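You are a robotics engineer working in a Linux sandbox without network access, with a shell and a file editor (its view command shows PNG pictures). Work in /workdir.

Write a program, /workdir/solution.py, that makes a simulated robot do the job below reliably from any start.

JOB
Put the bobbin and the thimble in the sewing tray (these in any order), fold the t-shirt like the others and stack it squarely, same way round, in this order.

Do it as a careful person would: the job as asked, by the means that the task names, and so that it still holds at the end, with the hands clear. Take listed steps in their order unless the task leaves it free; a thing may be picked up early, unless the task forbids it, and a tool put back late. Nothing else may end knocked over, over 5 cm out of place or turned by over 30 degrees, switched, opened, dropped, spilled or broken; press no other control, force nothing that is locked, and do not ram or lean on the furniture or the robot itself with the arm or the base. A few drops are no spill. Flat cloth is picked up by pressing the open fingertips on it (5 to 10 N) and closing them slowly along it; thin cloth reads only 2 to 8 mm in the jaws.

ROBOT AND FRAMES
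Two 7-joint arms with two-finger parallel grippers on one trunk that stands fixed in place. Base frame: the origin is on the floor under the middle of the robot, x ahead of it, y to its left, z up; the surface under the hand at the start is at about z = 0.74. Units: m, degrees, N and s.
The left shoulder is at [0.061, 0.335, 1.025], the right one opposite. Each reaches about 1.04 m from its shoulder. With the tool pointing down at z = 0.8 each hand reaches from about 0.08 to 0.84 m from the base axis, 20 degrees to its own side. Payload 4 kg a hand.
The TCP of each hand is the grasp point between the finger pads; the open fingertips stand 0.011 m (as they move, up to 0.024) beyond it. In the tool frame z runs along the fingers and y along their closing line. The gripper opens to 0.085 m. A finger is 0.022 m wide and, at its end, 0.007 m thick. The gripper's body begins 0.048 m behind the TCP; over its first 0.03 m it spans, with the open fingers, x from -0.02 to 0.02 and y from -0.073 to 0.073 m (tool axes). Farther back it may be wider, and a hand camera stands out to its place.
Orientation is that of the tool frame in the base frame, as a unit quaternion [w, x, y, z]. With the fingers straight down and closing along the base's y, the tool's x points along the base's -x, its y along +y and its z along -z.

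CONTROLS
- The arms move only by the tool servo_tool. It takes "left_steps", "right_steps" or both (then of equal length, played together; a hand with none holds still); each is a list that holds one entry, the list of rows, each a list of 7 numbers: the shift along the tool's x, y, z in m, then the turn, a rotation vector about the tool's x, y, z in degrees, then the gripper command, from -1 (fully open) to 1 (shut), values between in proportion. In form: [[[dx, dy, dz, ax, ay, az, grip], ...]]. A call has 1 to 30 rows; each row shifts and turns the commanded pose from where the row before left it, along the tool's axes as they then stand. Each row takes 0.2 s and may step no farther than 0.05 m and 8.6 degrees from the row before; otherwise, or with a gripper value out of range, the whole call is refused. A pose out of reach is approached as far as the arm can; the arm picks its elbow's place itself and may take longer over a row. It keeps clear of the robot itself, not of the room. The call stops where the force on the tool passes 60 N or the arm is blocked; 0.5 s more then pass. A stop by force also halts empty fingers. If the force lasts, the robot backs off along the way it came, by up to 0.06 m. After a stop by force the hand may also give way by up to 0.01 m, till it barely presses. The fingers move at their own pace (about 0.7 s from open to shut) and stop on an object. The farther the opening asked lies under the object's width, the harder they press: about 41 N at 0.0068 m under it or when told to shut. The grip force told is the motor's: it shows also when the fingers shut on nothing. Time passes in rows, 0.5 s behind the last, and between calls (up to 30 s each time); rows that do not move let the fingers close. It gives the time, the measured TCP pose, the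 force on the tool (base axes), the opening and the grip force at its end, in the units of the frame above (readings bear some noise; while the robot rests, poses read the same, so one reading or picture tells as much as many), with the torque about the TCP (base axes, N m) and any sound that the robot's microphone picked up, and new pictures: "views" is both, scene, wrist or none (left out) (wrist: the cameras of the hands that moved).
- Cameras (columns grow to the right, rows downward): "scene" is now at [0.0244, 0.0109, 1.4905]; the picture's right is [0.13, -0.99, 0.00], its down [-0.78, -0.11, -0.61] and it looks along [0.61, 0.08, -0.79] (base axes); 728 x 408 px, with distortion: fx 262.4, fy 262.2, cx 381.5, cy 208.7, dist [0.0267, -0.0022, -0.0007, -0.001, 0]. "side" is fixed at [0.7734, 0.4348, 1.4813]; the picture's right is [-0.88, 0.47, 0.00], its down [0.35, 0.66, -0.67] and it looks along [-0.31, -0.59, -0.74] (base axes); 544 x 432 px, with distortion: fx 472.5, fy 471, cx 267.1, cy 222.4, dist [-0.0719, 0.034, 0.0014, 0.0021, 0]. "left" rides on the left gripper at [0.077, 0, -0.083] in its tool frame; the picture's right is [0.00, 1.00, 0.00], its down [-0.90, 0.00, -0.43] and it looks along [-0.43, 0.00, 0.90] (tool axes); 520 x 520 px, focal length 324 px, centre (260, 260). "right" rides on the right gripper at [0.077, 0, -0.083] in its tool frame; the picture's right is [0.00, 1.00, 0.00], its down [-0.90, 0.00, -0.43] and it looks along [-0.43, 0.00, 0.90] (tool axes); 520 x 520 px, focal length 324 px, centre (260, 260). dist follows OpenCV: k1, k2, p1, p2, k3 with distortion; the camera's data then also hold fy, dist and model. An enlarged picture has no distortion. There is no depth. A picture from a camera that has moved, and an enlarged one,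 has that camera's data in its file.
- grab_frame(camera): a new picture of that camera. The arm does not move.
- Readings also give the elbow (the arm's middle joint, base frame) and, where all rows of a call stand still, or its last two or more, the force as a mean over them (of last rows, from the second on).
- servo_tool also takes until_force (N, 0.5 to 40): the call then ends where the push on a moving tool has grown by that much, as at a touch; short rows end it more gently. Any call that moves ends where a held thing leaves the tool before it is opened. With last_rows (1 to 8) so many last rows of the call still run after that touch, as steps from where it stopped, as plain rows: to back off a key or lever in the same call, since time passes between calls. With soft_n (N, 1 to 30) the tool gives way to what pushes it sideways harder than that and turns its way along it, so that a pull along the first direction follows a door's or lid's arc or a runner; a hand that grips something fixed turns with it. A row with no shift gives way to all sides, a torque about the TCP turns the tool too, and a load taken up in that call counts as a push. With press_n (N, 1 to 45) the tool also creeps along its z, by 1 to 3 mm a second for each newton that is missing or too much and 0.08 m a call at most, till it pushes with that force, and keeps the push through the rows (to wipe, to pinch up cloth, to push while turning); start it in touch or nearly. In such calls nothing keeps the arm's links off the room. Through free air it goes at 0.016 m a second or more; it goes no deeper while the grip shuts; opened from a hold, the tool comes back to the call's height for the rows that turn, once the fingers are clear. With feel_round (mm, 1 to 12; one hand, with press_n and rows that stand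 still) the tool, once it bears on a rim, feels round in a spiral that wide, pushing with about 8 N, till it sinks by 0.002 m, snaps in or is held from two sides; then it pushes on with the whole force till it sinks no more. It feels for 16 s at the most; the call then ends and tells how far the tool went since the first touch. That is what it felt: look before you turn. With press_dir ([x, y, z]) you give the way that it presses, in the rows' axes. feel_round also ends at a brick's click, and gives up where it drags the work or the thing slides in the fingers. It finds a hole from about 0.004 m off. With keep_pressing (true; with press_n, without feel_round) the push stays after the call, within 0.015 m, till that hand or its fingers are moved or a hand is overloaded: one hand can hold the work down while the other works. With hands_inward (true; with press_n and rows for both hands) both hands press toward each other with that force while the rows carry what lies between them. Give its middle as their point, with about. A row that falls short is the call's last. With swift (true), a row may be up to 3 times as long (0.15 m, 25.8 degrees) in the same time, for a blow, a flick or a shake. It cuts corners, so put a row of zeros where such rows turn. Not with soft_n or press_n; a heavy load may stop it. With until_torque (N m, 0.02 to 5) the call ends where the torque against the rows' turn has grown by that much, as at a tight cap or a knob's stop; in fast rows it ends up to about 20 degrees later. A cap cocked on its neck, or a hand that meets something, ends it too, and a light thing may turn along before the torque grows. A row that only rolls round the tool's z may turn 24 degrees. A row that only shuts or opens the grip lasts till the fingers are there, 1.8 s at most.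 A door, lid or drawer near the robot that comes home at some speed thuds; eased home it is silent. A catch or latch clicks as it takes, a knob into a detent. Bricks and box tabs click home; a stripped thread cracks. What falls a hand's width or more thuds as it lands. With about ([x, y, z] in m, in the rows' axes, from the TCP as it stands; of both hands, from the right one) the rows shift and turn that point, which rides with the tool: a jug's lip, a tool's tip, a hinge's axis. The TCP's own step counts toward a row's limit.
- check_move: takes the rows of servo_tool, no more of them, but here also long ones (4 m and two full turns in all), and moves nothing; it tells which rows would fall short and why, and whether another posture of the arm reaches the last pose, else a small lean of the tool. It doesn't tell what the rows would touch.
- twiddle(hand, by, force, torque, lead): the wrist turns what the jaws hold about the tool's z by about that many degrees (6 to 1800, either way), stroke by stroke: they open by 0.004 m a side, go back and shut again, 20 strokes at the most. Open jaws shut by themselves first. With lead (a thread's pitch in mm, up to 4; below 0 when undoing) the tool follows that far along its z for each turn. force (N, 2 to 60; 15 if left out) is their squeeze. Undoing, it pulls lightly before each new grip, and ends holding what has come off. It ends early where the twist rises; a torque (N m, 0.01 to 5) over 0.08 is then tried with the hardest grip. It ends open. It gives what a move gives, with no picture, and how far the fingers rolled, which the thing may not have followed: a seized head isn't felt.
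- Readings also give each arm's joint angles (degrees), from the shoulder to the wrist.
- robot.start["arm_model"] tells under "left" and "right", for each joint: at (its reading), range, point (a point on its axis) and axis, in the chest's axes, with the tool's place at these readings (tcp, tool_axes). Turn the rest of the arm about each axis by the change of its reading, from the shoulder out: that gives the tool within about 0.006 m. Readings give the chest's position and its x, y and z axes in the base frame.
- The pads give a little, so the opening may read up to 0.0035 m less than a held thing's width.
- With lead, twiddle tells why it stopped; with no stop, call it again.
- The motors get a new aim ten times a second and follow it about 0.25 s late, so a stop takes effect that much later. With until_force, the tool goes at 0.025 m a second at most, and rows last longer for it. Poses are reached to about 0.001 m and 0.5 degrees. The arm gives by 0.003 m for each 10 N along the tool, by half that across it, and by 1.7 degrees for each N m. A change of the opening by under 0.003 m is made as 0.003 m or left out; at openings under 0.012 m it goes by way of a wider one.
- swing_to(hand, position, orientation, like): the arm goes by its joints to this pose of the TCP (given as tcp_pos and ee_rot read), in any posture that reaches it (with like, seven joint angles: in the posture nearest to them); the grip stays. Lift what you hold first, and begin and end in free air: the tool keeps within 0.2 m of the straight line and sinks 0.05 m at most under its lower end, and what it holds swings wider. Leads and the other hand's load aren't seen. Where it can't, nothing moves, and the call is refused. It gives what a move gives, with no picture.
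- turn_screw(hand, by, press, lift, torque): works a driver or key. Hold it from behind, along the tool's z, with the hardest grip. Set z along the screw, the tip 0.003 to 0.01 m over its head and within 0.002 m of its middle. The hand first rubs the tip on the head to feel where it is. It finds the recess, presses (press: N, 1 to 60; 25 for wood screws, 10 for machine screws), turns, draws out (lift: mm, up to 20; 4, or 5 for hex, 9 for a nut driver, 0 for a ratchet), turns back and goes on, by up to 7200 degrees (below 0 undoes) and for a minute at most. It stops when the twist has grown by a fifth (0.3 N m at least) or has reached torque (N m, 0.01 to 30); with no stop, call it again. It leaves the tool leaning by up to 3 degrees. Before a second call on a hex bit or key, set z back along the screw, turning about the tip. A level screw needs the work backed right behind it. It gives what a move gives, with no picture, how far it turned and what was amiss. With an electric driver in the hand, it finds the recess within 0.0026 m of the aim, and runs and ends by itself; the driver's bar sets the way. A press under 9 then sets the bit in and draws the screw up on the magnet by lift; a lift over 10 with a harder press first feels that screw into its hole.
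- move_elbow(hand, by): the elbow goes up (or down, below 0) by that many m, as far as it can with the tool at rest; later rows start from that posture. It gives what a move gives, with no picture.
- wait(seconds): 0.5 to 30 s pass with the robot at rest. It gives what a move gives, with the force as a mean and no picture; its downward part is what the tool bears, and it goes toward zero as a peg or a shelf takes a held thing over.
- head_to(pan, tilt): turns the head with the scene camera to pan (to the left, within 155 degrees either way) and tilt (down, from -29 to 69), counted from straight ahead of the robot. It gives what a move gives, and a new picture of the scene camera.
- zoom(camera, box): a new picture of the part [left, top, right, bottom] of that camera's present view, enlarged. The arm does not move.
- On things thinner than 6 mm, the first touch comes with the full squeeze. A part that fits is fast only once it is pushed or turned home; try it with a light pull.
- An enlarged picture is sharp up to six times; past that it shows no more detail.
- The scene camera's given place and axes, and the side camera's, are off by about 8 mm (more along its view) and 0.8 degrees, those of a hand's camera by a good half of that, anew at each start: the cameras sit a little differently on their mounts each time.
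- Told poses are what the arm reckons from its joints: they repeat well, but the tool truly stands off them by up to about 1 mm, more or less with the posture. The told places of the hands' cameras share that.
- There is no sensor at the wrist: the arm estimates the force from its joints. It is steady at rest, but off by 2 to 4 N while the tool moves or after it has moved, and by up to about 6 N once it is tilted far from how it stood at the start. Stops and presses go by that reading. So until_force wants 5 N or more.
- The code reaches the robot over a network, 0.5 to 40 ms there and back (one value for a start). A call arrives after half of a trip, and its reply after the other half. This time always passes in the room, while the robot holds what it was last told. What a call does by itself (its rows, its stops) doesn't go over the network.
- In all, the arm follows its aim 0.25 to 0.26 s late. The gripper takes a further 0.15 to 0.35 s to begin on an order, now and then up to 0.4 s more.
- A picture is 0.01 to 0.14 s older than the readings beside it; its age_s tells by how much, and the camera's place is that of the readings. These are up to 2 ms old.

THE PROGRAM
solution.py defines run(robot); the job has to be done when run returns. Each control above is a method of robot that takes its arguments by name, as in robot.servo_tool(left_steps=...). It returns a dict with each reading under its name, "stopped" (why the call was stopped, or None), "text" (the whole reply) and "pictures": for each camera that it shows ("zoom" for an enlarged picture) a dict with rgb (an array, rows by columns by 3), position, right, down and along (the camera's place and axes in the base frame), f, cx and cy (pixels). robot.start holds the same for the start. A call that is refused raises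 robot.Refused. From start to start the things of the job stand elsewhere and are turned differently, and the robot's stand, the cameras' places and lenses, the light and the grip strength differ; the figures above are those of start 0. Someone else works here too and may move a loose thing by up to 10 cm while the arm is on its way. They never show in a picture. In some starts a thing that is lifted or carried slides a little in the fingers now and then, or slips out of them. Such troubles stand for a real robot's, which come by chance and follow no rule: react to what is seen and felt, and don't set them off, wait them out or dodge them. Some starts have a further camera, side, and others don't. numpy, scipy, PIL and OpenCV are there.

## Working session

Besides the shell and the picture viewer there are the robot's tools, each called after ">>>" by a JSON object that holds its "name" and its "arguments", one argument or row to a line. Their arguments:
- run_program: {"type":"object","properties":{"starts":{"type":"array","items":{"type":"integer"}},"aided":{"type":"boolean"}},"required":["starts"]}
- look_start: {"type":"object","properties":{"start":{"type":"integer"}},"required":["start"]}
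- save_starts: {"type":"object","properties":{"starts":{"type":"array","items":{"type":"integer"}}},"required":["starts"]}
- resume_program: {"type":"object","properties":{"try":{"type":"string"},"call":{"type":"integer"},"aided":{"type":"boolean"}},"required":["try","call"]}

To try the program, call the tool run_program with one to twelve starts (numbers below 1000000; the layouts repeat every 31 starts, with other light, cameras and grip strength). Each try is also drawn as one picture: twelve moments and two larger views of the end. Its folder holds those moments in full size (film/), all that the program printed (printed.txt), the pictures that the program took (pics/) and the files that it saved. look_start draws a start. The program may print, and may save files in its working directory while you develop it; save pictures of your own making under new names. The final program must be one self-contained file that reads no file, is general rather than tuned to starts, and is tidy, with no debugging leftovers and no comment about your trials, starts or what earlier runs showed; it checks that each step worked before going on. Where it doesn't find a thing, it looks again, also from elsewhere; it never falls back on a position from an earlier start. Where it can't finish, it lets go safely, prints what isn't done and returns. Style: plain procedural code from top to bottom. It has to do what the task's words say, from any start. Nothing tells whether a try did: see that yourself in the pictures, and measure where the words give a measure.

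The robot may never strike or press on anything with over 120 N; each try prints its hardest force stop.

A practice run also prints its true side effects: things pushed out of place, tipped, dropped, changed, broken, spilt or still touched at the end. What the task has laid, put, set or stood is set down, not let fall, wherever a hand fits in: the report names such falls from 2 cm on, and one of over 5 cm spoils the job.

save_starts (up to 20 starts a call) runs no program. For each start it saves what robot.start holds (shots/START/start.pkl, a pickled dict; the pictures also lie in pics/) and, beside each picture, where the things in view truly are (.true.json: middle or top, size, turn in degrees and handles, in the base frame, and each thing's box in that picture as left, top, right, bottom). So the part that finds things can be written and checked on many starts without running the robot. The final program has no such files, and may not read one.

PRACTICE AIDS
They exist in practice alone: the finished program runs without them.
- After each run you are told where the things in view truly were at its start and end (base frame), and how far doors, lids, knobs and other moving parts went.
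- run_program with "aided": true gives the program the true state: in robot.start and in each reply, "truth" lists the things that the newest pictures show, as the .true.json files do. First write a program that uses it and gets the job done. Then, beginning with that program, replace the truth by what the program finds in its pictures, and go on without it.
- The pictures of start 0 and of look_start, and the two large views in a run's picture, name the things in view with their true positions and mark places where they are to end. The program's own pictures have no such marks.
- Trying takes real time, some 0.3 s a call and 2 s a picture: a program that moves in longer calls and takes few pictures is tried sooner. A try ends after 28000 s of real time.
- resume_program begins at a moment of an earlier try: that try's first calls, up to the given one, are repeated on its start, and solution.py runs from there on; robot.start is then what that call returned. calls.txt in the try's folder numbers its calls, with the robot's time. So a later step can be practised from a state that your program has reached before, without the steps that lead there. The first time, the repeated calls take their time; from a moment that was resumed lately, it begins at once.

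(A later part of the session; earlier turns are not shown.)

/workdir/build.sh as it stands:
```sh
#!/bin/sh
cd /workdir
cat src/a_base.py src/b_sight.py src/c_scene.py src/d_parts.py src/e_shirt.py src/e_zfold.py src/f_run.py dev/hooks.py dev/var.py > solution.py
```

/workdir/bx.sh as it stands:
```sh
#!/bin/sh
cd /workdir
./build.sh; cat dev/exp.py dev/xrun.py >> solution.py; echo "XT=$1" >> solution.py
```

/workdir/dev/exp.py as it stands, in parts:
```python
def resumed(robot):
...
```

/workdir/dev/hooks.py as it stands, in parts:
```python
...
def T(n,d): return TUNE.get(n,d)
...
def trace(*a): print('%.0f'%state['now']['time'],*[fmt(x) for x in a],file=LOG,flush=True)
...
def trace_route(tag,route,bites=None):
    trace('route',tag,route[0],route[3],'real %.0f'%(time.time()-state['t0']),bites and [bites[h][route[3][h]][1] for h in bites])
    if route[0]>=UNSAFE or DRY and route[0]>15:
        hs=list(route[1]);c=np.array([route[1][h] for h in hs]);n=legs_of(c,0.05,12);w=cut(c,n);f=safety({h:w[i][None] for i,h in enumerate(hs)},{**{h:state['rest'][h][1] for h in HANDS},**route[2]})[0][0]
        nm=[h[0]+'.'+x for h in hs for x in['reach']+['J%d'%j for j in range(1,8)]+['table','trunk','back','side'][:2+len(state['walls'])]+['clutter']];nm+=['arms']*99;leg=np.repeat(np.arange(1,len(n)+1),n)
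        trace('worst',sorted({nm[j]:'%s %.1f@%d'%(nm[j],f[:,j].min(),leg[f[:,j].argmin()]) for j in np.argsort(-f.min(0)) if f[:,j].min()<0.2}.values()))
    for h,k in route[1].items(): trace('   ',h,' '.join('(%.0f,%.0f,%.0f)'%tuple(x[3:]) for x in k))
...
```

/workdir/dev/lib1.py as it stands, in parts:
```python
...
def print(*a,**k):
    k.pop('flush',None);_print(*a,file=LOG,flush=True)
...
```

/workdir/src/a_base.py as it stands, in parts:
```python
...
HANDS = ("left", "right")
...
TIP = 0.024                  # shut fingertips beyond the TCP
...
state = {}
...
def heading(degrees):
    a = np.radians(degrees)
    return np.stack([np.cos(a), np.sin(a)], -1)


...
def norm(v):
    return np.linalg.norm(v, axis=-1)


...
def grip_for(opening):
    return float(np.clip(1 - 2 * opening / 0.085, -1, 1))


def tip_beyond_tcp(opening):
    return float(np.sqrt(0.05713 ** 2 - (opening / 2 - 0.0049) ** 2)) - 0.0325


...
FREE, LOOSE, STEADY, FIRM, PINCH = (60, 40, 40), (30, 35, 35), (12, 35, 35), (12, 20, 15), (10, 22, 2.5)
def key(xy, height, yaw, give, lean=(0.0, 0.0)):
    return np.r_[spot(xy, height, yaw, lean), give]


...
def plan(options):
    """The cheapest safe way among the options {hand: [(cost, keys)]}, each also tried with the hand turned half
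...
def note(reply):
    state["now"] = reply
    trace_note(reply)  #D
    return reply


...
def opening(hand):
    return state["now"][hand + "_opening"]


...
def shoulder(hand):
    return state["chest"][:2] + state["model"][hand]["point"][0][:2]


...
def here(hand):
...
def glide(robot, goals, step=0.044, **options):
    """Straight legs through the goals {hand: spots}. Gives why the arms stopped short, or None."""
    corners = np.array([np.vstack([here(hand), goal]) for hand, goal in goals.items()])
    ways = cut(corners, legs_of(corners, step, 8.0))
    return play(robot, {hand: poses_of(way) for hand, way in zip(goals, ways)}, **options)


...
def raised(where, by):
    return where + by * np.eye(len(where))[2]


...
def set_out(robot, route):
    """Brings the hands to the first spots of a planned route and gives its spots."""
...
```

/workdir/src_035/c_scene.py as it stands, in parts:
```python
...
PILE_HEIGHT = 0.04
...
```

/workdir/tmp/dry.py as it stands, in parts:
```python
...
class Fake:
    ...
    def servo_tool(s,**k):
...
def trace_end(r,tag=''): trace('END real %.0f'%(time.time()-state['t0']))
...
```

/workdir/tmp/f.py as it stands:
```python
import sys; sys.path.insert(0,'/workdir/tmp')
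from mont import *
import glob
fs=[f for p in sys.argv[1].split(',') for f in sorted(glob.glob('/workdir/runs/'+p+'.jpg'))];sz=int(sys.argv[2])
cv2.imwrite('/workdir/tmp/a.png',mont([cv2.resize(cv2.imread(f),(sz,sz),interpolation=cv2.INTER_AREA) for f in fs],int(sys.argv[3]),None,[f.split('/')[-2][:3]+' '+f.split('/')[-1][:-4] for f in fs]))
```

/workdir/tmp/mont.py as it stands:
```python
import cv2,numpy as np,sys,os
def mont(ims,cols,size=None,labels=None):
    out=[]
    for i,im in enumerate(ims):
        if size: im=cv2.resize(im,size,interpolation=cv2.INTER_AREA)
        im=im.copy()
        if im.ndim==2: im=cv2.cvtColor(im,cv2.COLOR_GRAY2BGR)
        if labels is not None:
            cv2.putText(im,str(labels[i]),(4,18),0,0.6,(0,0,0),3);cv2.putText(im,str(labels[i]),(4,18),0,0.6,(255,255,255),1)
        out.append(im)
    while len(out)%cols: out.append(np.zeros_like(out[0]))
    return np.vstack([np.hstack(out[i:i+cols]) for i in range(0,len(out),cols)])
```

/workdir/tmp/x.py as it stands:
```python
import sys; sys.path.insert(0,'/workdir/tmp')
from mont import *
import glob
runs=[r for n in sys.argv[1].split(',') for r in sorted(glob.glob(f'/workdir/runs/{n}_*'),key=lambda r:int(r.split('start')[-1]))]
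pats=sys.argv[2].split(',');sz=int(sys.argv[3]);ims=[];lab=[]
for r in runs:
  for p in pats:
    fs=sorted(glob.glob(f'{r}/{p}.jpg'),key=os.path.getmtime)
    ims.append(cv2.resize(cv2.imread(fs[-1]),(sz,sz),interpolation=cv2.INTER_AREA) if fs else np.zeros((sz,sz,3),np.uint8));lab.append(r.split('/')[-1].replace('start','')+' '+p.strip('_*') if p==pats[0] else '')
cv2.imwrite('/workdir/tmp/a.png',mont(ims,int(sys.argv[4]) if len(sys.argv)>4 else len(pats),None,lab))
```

View /workdir/tmp/a.png

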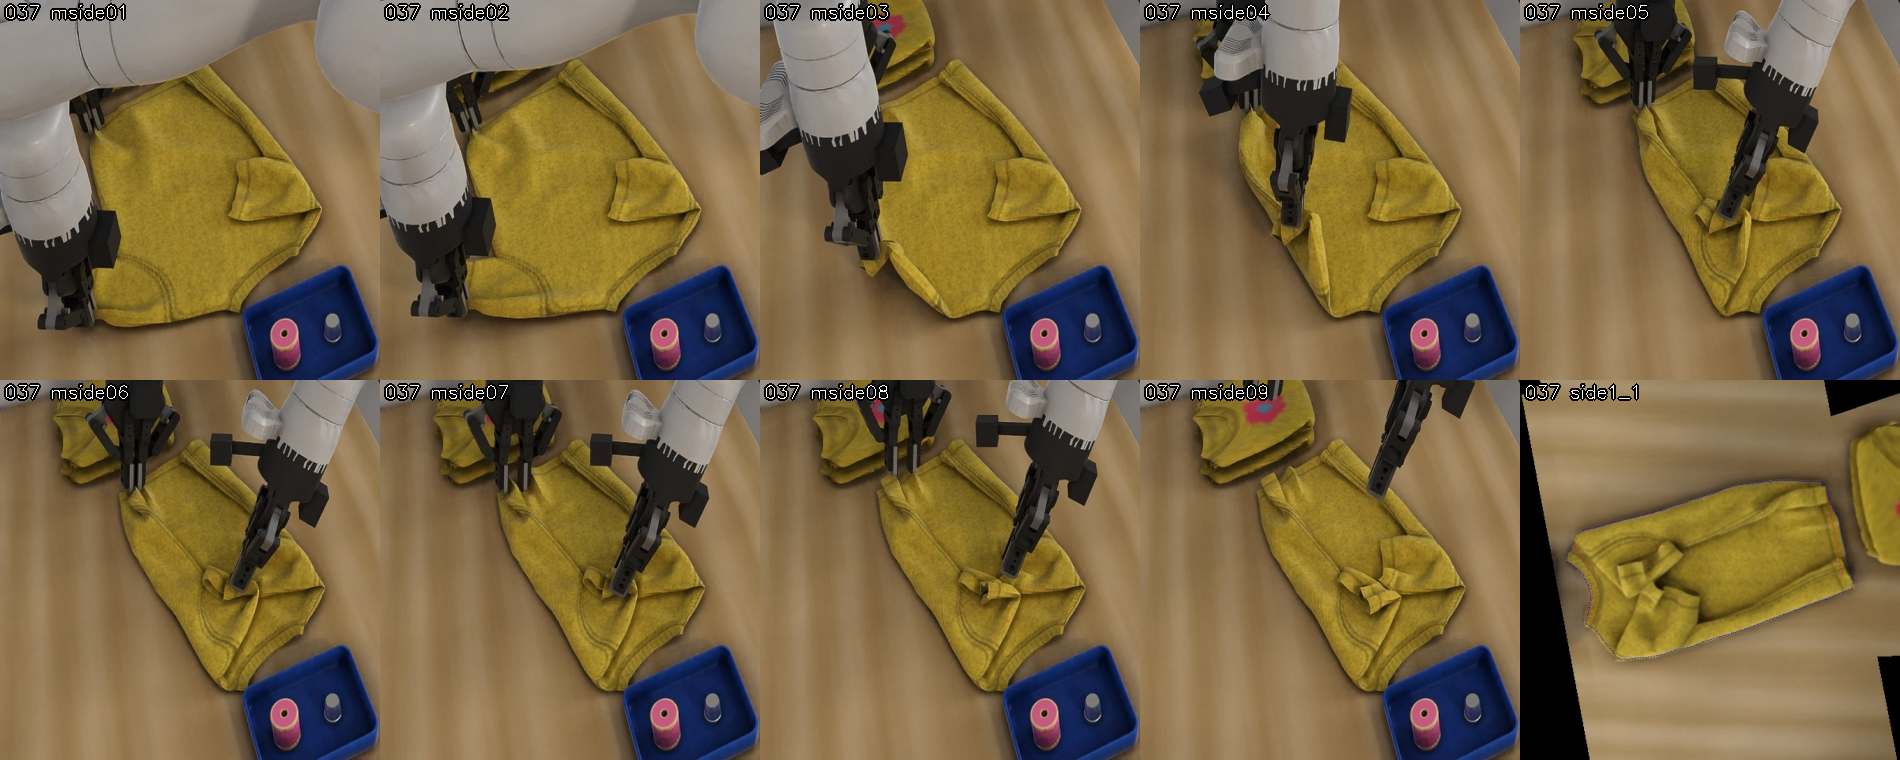

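```bash
cd /workdir && python3 tmp/x.py 036 'pre,end,endH' 260 6
```

```text
(no output)
```

View /workdir/tmp/a.png

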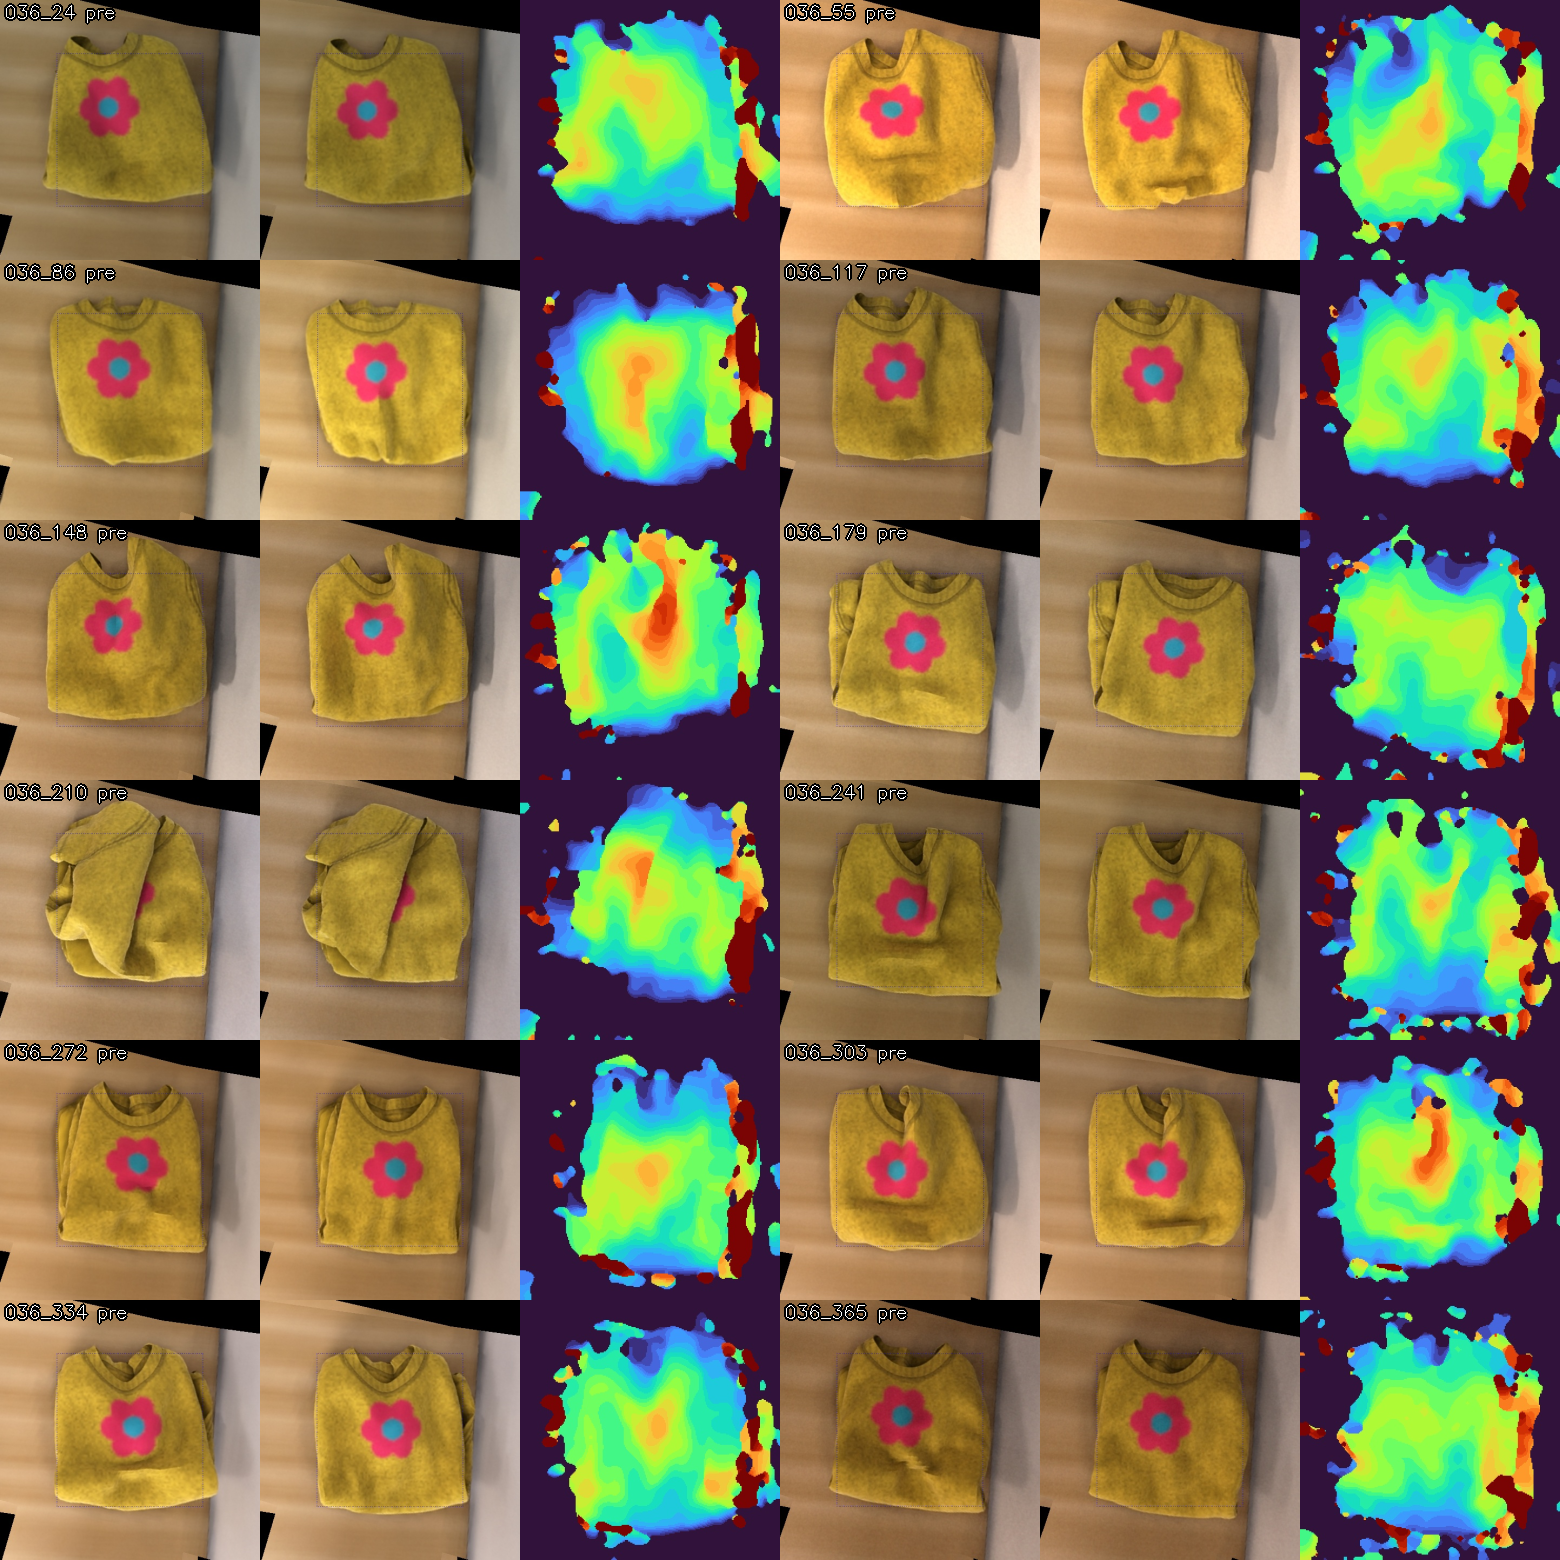

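```bash
cd /workdir && cat > dev/xrun.py <<'EOF'
def spread(robot, strokes, height):
    routes = []
    for hand in sorted(HANDS, key=lambda h: norm(strokes[0][0] - shoulder(h))):
        keys = [key(place, height + up, direction + 90, give) for place, direction, _ in strokes
                for up, give in ((0.045, FIRM), (0, PINCH), (0.045, FIRM))]
        routes.append(plan({hand: [(0, [raised(keys[0], 0.05)] + keys + [raised(keys[-1], 0.05)])]}))
        if routes[-1][0] < 10:
            break
    route = min(routes, key=lambda route: route[0])
    trace_route("spread", route)
    (hand, way), = set_out(robot, route).items()
    for i, (_, _, width) in enumerate(strokes):
        above, down, up = way[3 * i + 1:3 * i + 4]
        down[2] += tip_beyond_tcp(width) - TIP + 0.011 * np.sin(np.radians(norm(down[4:])))
        state["grip"][hand] = grip_for(width)
        glide(robot, {hand: [above, raised(down, 0.025)]}, 0.02)
        glide(robot, {hand: [raised(down, -0.004)]}, 0.004, until_force=T("patn", 5))
        z = here(hand)[2] - down[2]
        widths = np.linspace(width, 0.085, 6)
        sink = -np.diff([tip_beyond_tcp(w) for w in widths])
        state["grip"][hand] = -1
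        note(robot.servo_tool(**{hand + "_steps": [[[0, 0, dz, 0, 0, 0, grip_for(w)] for dz, w in zip(sink, widths[1:])] + [[0] * 6 + [-1]] * 2]}, **T("opt", {})))
        trace("spread", z, state["now"][hand + "_wrist_force"], opening(hand))
        glide(robot, {hand: [up]})
    glide(robot, {hand: way[-1:]})


def run(robot):
    try:
        lie = resumed(robot)
        centre, angle, _ = state["pile"]
        spread(robot, [(centre + along * heading(angle), angle + 90, 0.045) for along in (0.045, 0.01, -0.025, -0.055)], PILE_HEIGHT + 0.002)
        trace_end(robot, 'pre')
        spread(robot, [(centre + along * heading(angle), angle + 90, 0.03) for along in (0.06, 0.03, 0.0, -0.04)], PILE_HEIGHT + 0.002)
        trace_end(robot)
    except Exception: trace(traceback.format_exc()); print("EXC")
EOF
./bx.sh "{}"; for s in 148 303 55; do t=$(grep -m1 "END" runs/036_start$s/log.txt | cut -d' ' -f1); awk -v t=$t '$2>t-1.5 && $2<t+1' runs/036_start$s/calls.txt; done
```

```text
162 488.7 s swing_to
163 489.4 s servo_tool
164 488.5 s swing_to
165 489.2 s servo_tool
163 470.5 s swing_to
164 471.2 s servo_tool
```

>>> {"name": "resume_program", "arguments": {
  "try": "036_start148",
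  "call": 163
}}

```text
start 148: the program ran to its end; ended at 561 s after 50 calls; force stops 0; side effects: none; picture: runs/038_start148/film.png
truly, at the start (base frame, m): bobbin middle [0.526, -0.02, 0.759], turned 74.0 degrees; tee tray top [0.482, 0.09, 0.744], turned 0.0 degrees; thimble middle [0.277, -0.133, 0.751], turned -174.0 degrees; baby t-shirt middle [0.555, -0.17, 0.763], its own corners (two of the hem, then the upper outer ends) [[0.618, -0.208, 0.775], [0.469, -0.236, 0.742], [0.524, -0.078, 0.741], [0.634, -0.188, 0.767]], the middle of its top edge [0.628, -0.203, 0.742], 25% lying open; folded baby t-shirt middle [0.621, -0.421, 0.77], turned -85.0 degrees; sewing tray middle [0.482, 0.09, 0.754], turned 0.0 degrees; folded baby t-shirt middle [0.631, -0.414, 0.75], turned -88.0 degrees; reel divider middle [0.443, 0.24, 0.771], turned 0.0 degrees; end cheek middle [0.405, 0.225, 0.771], turned 0.0 degrees; reel divider middle [0.481, 0.24, 0.771], turned 0.0 degrees; end cheek middle [0.519, 0.225, 0.771], turned 0.0 degrees; reel divider middle [0.367, 0.24, 0.771], turned 0.0 degrees; reel divider middle [0.557, 0.24, 0.771], turned 0.0 degrees; upright holder middle [0.462, 0.24, 0.747], turned 0.0 degrees
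truly, at the end (base frame, m): bobbin middle [0.509, 0.09, 0.763], turned 118.0 degrees; tee tray top [0.482, 0.09, 0.744], turned 0.0 degrees; thimble middle [0.455, 0.09, 0.755], turned -143.0 degrees; baby t-shirt middle [0.617, -0.404, 0.789], its own corners (two of the hem, then the upper outer ends) [[0.673, -0.346, 0.782], [0.659, -0.495, 0.782], [0.665, -0.437, 0.781], [0.659, -0.414, 0.787]], the middle of its top edge [0.701, -0.39, 0.781], 38% lying open; folded baby t-shirt middle [0.622, -0.42, 0.77], turned -85.0 degrees; folded baby t-shirt middle [0.631, -0.414, 0.75], turned -88.0 degrees; reel rod middle [0.4, 0.428, 0.764], turned -180.0 degrees; guide bar middle [0.336, 0.425, 0.764], turned -180.0 degrees; rod knob middle [0.367, 0.425, 0.759], turned -180.0 degrees; rod holder middle [0.367, 0.425, 0.752], turned -90.0 degrees; dispenser board middle [0.531, 0.425, 0.75], turned -90.0 degrees; reel divider middle [0.367, 0.24, 0.771], turned 0.0 degrees; reel divider middle [0.443, 0.24, 0.771], turned 0.0 degrees; end cheek middle [0.405, 0.225, 0.771], turned 0.0 degrees; reel divider middle [0.481, 0.24, 0.771], turned 0.0 degrees; upright holder middle [0.462, 0.24, 0.747], turned 0.0 degrees
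```

>>> {"name": "resume_program", "arguments": {
  "try": "036_start303",
  "call": 165
}}

```text
start 303: the program ran to its end; ended at 559 s after 50 calls; force stops 0; side effects: none; picture: runs/039_start303/film.png
truly, at the start (base frame, m): bobbin middle [0.526, -0.02, 0.759], turned 74.0 degrees; tee tray top [0.482, 0.09, 0.744], turned 0.0 degrees; thimble middle [0.277, -0.133, 0.751], turned -174.0 degrees; baby t-shirt middle [0.555, -0.17, 0.763], its own corners (two of the hem, then the upper outer ends) [[0.618, -0.208, 0.775], [0.469, -0.237, 0.742], [0.524, -0.078, 0.741], [0.634, -0.188, 0.767]], the middle of its top edge [0.628, -0.203, 0.742], 25% lying open; sewing tray middle [0.482, 0.09, 0.754], turned 0.0 degrees; folded baby t-shirt middle [0.621, -0.421, 0.77], turned -85.0 degrees; reel divider middle [0.443, 0.24, 0.771], turned 0.0 degrees; end cheek middle [0.405, 0.225, 0.771], turned 0.0 degrees; reel divider middle [0.481, 0.24, 0.771], turned 0.0 degrees; end cheek middle [0.519, 0.225, 0.771], turned 0.0 degrees; folded baby t-shirt middle [0.631, -0.414, 0.75], turned -88.0 degrees; reel divider middle [0.367, 0.24, 0.771], turned 0.0 degrees; reel divider middle [0.557, 0.24, 0.771], turned 0.0 degrees; upright holder middle [0.462, 0.24, 0.747], turned 0.0 degrees
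truly, at the end (base frame, m): bobbin middle [0.512, 0.09, 0.763], turned 103.0 degrees; tee tray top [0.482, 0.09, 0.744], turned 0.0 degrees; thimble middle [0.456, 0.089, 0.755], turned -100.0 degrees; baby t-shirt middle [0.643, -0.408, 0.788], its own corners (two of the hem, then the upper outer ends) [[0.67, -0.354, 0.783], [0.513, -0.418, 0.752], [0.689, -0.449, 0.781], [0.717, -0.328, 0.741]], the middle of its top edge [0.66, -0.414, 0.782], 38% lying open; folded baby t-shirt middle [0.621, -0.421, 0.77], turned -85.0 degrees; folded baby t-shirt middle [0.631, -0.414, 0.75], turned -88.0 degrees; reel rod middle [0.4, 0.428, 0.764], turned -180.0 degrees; guide bar middle [0.336, 0.425, 0.764], turned -180.0 degrees; rod knob middle [0.368, 0.425, 0.759], turned -180.0 degrees; rod holder middle [0.367, 0.425, 0.752], turned -90.0 degrees; dispenser board middle [0.531, 0.425, 0.75], turned -90.0 degrees; reel divider middle [0.367, 0.24, 0.771], turned 0.0 degrees; reel divider middle [0.443, 0.24, 0.771], turned 0.0 degrees; end cheek middle [0.405, 0.225, 0.771], turned 0.0 degrees; reel divider middle [0.481, 0.24, 0.771], turned 0.0 degrees; upright holder middle [0.462, 0.24, 0.747], turned 0.0 degrees
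```

>>> {"name": "resume_program", "arguments": {
  "try": "036_start55",
  "call": 164
}}

```text
start 55: the program ran to its end; ended at 541 s after 44 calls; force stops 0; side effects: none; picture: runs/040_start55/film.png
truly, at the start (base frame, m): bobbin middle [0.526, -0.02, 0.759], turned 74.0 degrees; tee tray top [0.482, 0.09, 0.744], turned 0.0 degrees; thimble middle [0.277, -0.133, 0.751], turned -174.0 degrees; baby t-shirt middle [0.555, -0.17, 0.763], its own corners (two of the hem, then the upper outer ends) [[0.618, -0.208, 0.775], [0.469, -0.237, 0.742], [0.524, -0.078, 0.741], [0.634, -0.188, 0.767]], the middle of its top edge [0.628, -0.203, 0.742], 25% lying open; sewing tray middle [0.482, 0.09, 0.754], turned 0.0 degrees; folded baby t-shirt middle [0.621, -0.421, 0.77], turned -85.0 degrees; reel divider middle [0.443, 0.24, 0.771], turned 0.0 degrees; end cheek middle [0.405, 0.225, 0.771], turned 0.0 degrees; reel divider middle [0.481, 0.24, 0.771], turned 0.0 degrees; end cheek middle [0.519, 0.225, 0.771], turned 0.0 degrees; folded baby t-shirt middle [0.631, -0.414, 0.75], turned -88.0 degrees; reel divider middle [0.367, 0.24, 0.771], turned 0.0 degrees; reel divider middle [0.557, 0.24, 0.771], turned 0.0 degrees; upright holder middle [0.462, 0.24, 0.747], turned 0.0 degrees
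truly, at the end (base frame, m): bobbin middle [0.51, 0.089, 0.763], turned 119.0 degrees; tee tray top [0.482, 0.09, 0.744], turned 0.0 degrees; thimble middle [0.456, 0.089, 0.755], turned -113.0 degrees; baby t-shirt middle [0.615, -0.391, 0.786], its own corners (two of the hem, then the upper outer ends) [[0.656, -0.325, 0.755], [0.665, -0.463, 0.782], [0.647, -0.412, 0.784], [0.624, -0.391, 0.785]], the middle of its top edge [0.702, -0.383, 0.782], 34% lying open; folded baby t-shirt middle [0.621, -0.421, 0.77], turned -85.0 degrees; folded baby t-shirt middle [0.631, -0.414, 0.75], turned -88.0 degrees; reel rod middle [0.4, 0.428, 0.764], turned -180.0 degrees; guide bar middle [0.336, 0.425, 0.764], turned -180.0 degrees; rod knob middle [0.368, 0.425, 0.759], turned -180.0 degrees; rod holder middle [0.367, 0.425, 0.752], turned -90.0 degrees; dispenser board middle [0.531, 0.425, 0.75], turned -90.0 degrees; reel divider middle [0.367, 0.24, 0.771], turned 0.0 degrees; reel divider middle [0.443, 0.24, 0.771], turned 0.0 degrees; end cheek middle [0.405, 0.225, 0.771], turned 0.0 degrees; reel divider middle [0.481, 0.24, 0.771], turned 0.0 degrees; upright holder middle [0.462, 0.24, 0.747], turned 0.0 degrees
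```

```bash
cd /workdir && python3 tmp/f.py '036_start148/pre,038*/pre,038*/end,038*/endH,036_start303/pre,039*/pre,039*/end,039*/endH,036_start55/pre,040*/pre,040*/end,040*/endH' 340 4; grep -h -E "spread|STOP|Error" runs/03[89]*/log.txt | cut -c1-120
```

```text
487 route spread 0 {'right': 0} real 0 None
496 spread 0.004549 (2.1 1.4 3.9) 0.0851
502 spread 0.008149 (2 1.4 3) 0.0851
508 spread 0.007449 (1.3 0.2 3.5) 0.0851
515 spread 0.003949 (2.4 1.7 3.4) 0.0851
523 route spread 0 {'right': 0} real 190 None
533 spread 0.00267 (1.6 1.9 4.4) 0.0851
540 spread 0.00477 (0.9 2 3.9) 0.0855
546 spread 0.00567 (1.7 1 4) 0.0851
553 spread 0.00487 (-0.2 1.6 2.6) 0.0851
484 route spread 0 {'right': 0} real 0 None
493 spread 0.008049 (-0.5 -1.7 2.8) 0.0851
500 spread 0.004249 (-0.8 -1 4.1) 0.0856
506 spread 0.006549 (-1.1 -0.3 3.5) 0.0851
512 spread 0.003449 (-0.5 -0.7 3.8) 0.0851
520 route spread 0 {'right': 0} real 147 None
531 spread 0.00777 (0.5 -0.7 3.6) 0.0851
538 spread 0.00747 (-0.3 -1.6 2.3) 0.0851
545 spread 0.00447 (-1.7 -2.7 6.5) 0.0856
551 spread 0.00567 (-1.4 -2 3.8) 0.0851
```

View /workdir/tmp/a.png

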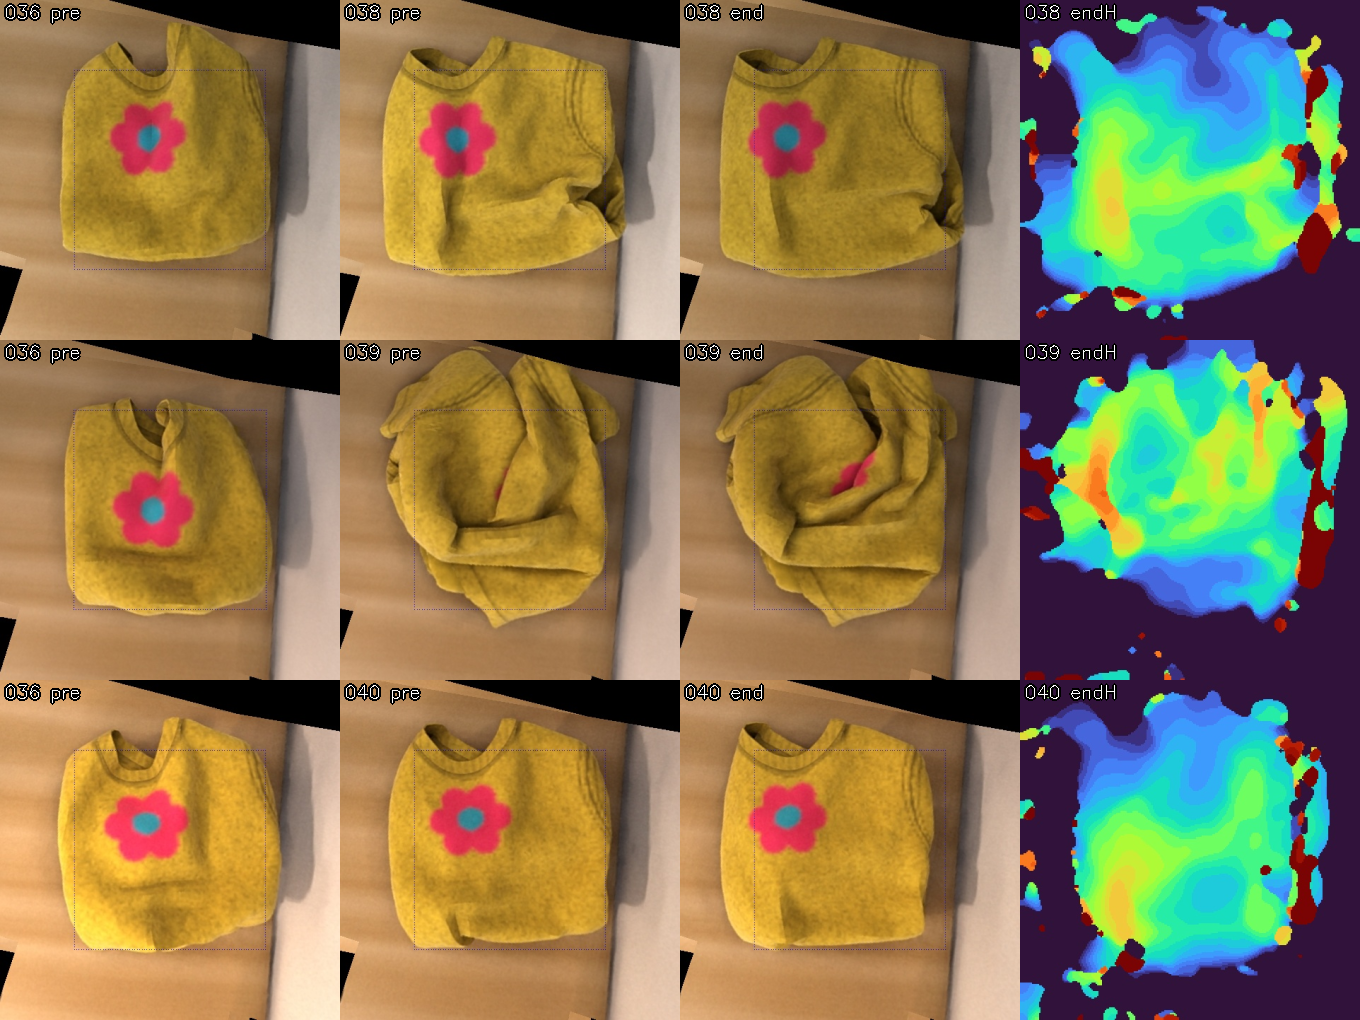

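```bash
cd /workdir && ls runs/039_start303/film runs/036_start210/film | tr '\n' ' '; grep -A12 "route stack" runs/036_start210/log.txt | cut -c1-260; grep -A8 "route stack" runs/036_start303/log.txt | cut -c1-260; python3 - <<'EOF'
import sys; sys.path.insert(0,'/workdir/tmp')
from mont import *
import glob
fs=sorted(glob.glob('/workdir/runs/039_start303/film/*'))[:3]+sorted(glob.glob('/workdir/runs/036_start210/film/*'))[9:12]
cv2.imwrite('/workdir/tmp/a.png',mont([cv2.resize(cv2.imread(f),(600,450),interpolation=cv2.INTER_AREA) for f in fs],3,None,[f[-14:] for f in fs]))
EOF
```

```text
runs/036_start210/film: 00_0s.png 01_29s.png 02_58s.png 03_86s.png 04_104s.png 05_135s.png 06_173s.png 07_235s.png 08_276s.png 09_370s.png 10_460s.png 11_534s.png  runs/039_start303/film: 00_0s.png 01_29s.png 02_58s.png 03_86s.png 04_103s.png 05_135s.png 06_178s.png 07_226s.png 08_302s.png 09_377s.png 10_479s.png 11_559s.png 458 route stack 3.878 {'right': 0} real 918 None
458     right (-163,-13,42) (-163,-16,53) (-163,-16,53) (-163,-8,26) (-163,-0,0) (-148,-0,-0) (-117,-0,-0) (-86,-0,-0) (-86,4,0) (-86,14,1) (-86,24,2) (-86,19,2) (-86,18,2) (-86,31,6)
470 scooped 0.0044 [   0.59    -0.123    0.763 -162.986  -16.094   52.593]
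475 carry None (0.004)
480 carry None (0.004)
498 END None real 1027
498 pat 0 {'right': 0}
530 END None real 1171
448 route stack 4.51 {'right': 0} real 1041 None
448     right (-155,-18,39) (-155,-23,50) (-155,-23,50) (-155,-14,26) (-155,-3,1) (-141,-3,-0) (-114,-1,-2) (-87,-0,-0) (-87,4,0) (-87,15,1) (-87,24,1) (-87,19,2) (-87,19,5) (-90,32,8)
460 scooped 0.004 [   0.515   -0.12     0.763 -154.836  -23.391   49.781]
466 carry None (0.004)
470 carry None (0.004)
489 END None real 1182
489 pat 0 {'right': 0}
520 END None real 1320
```

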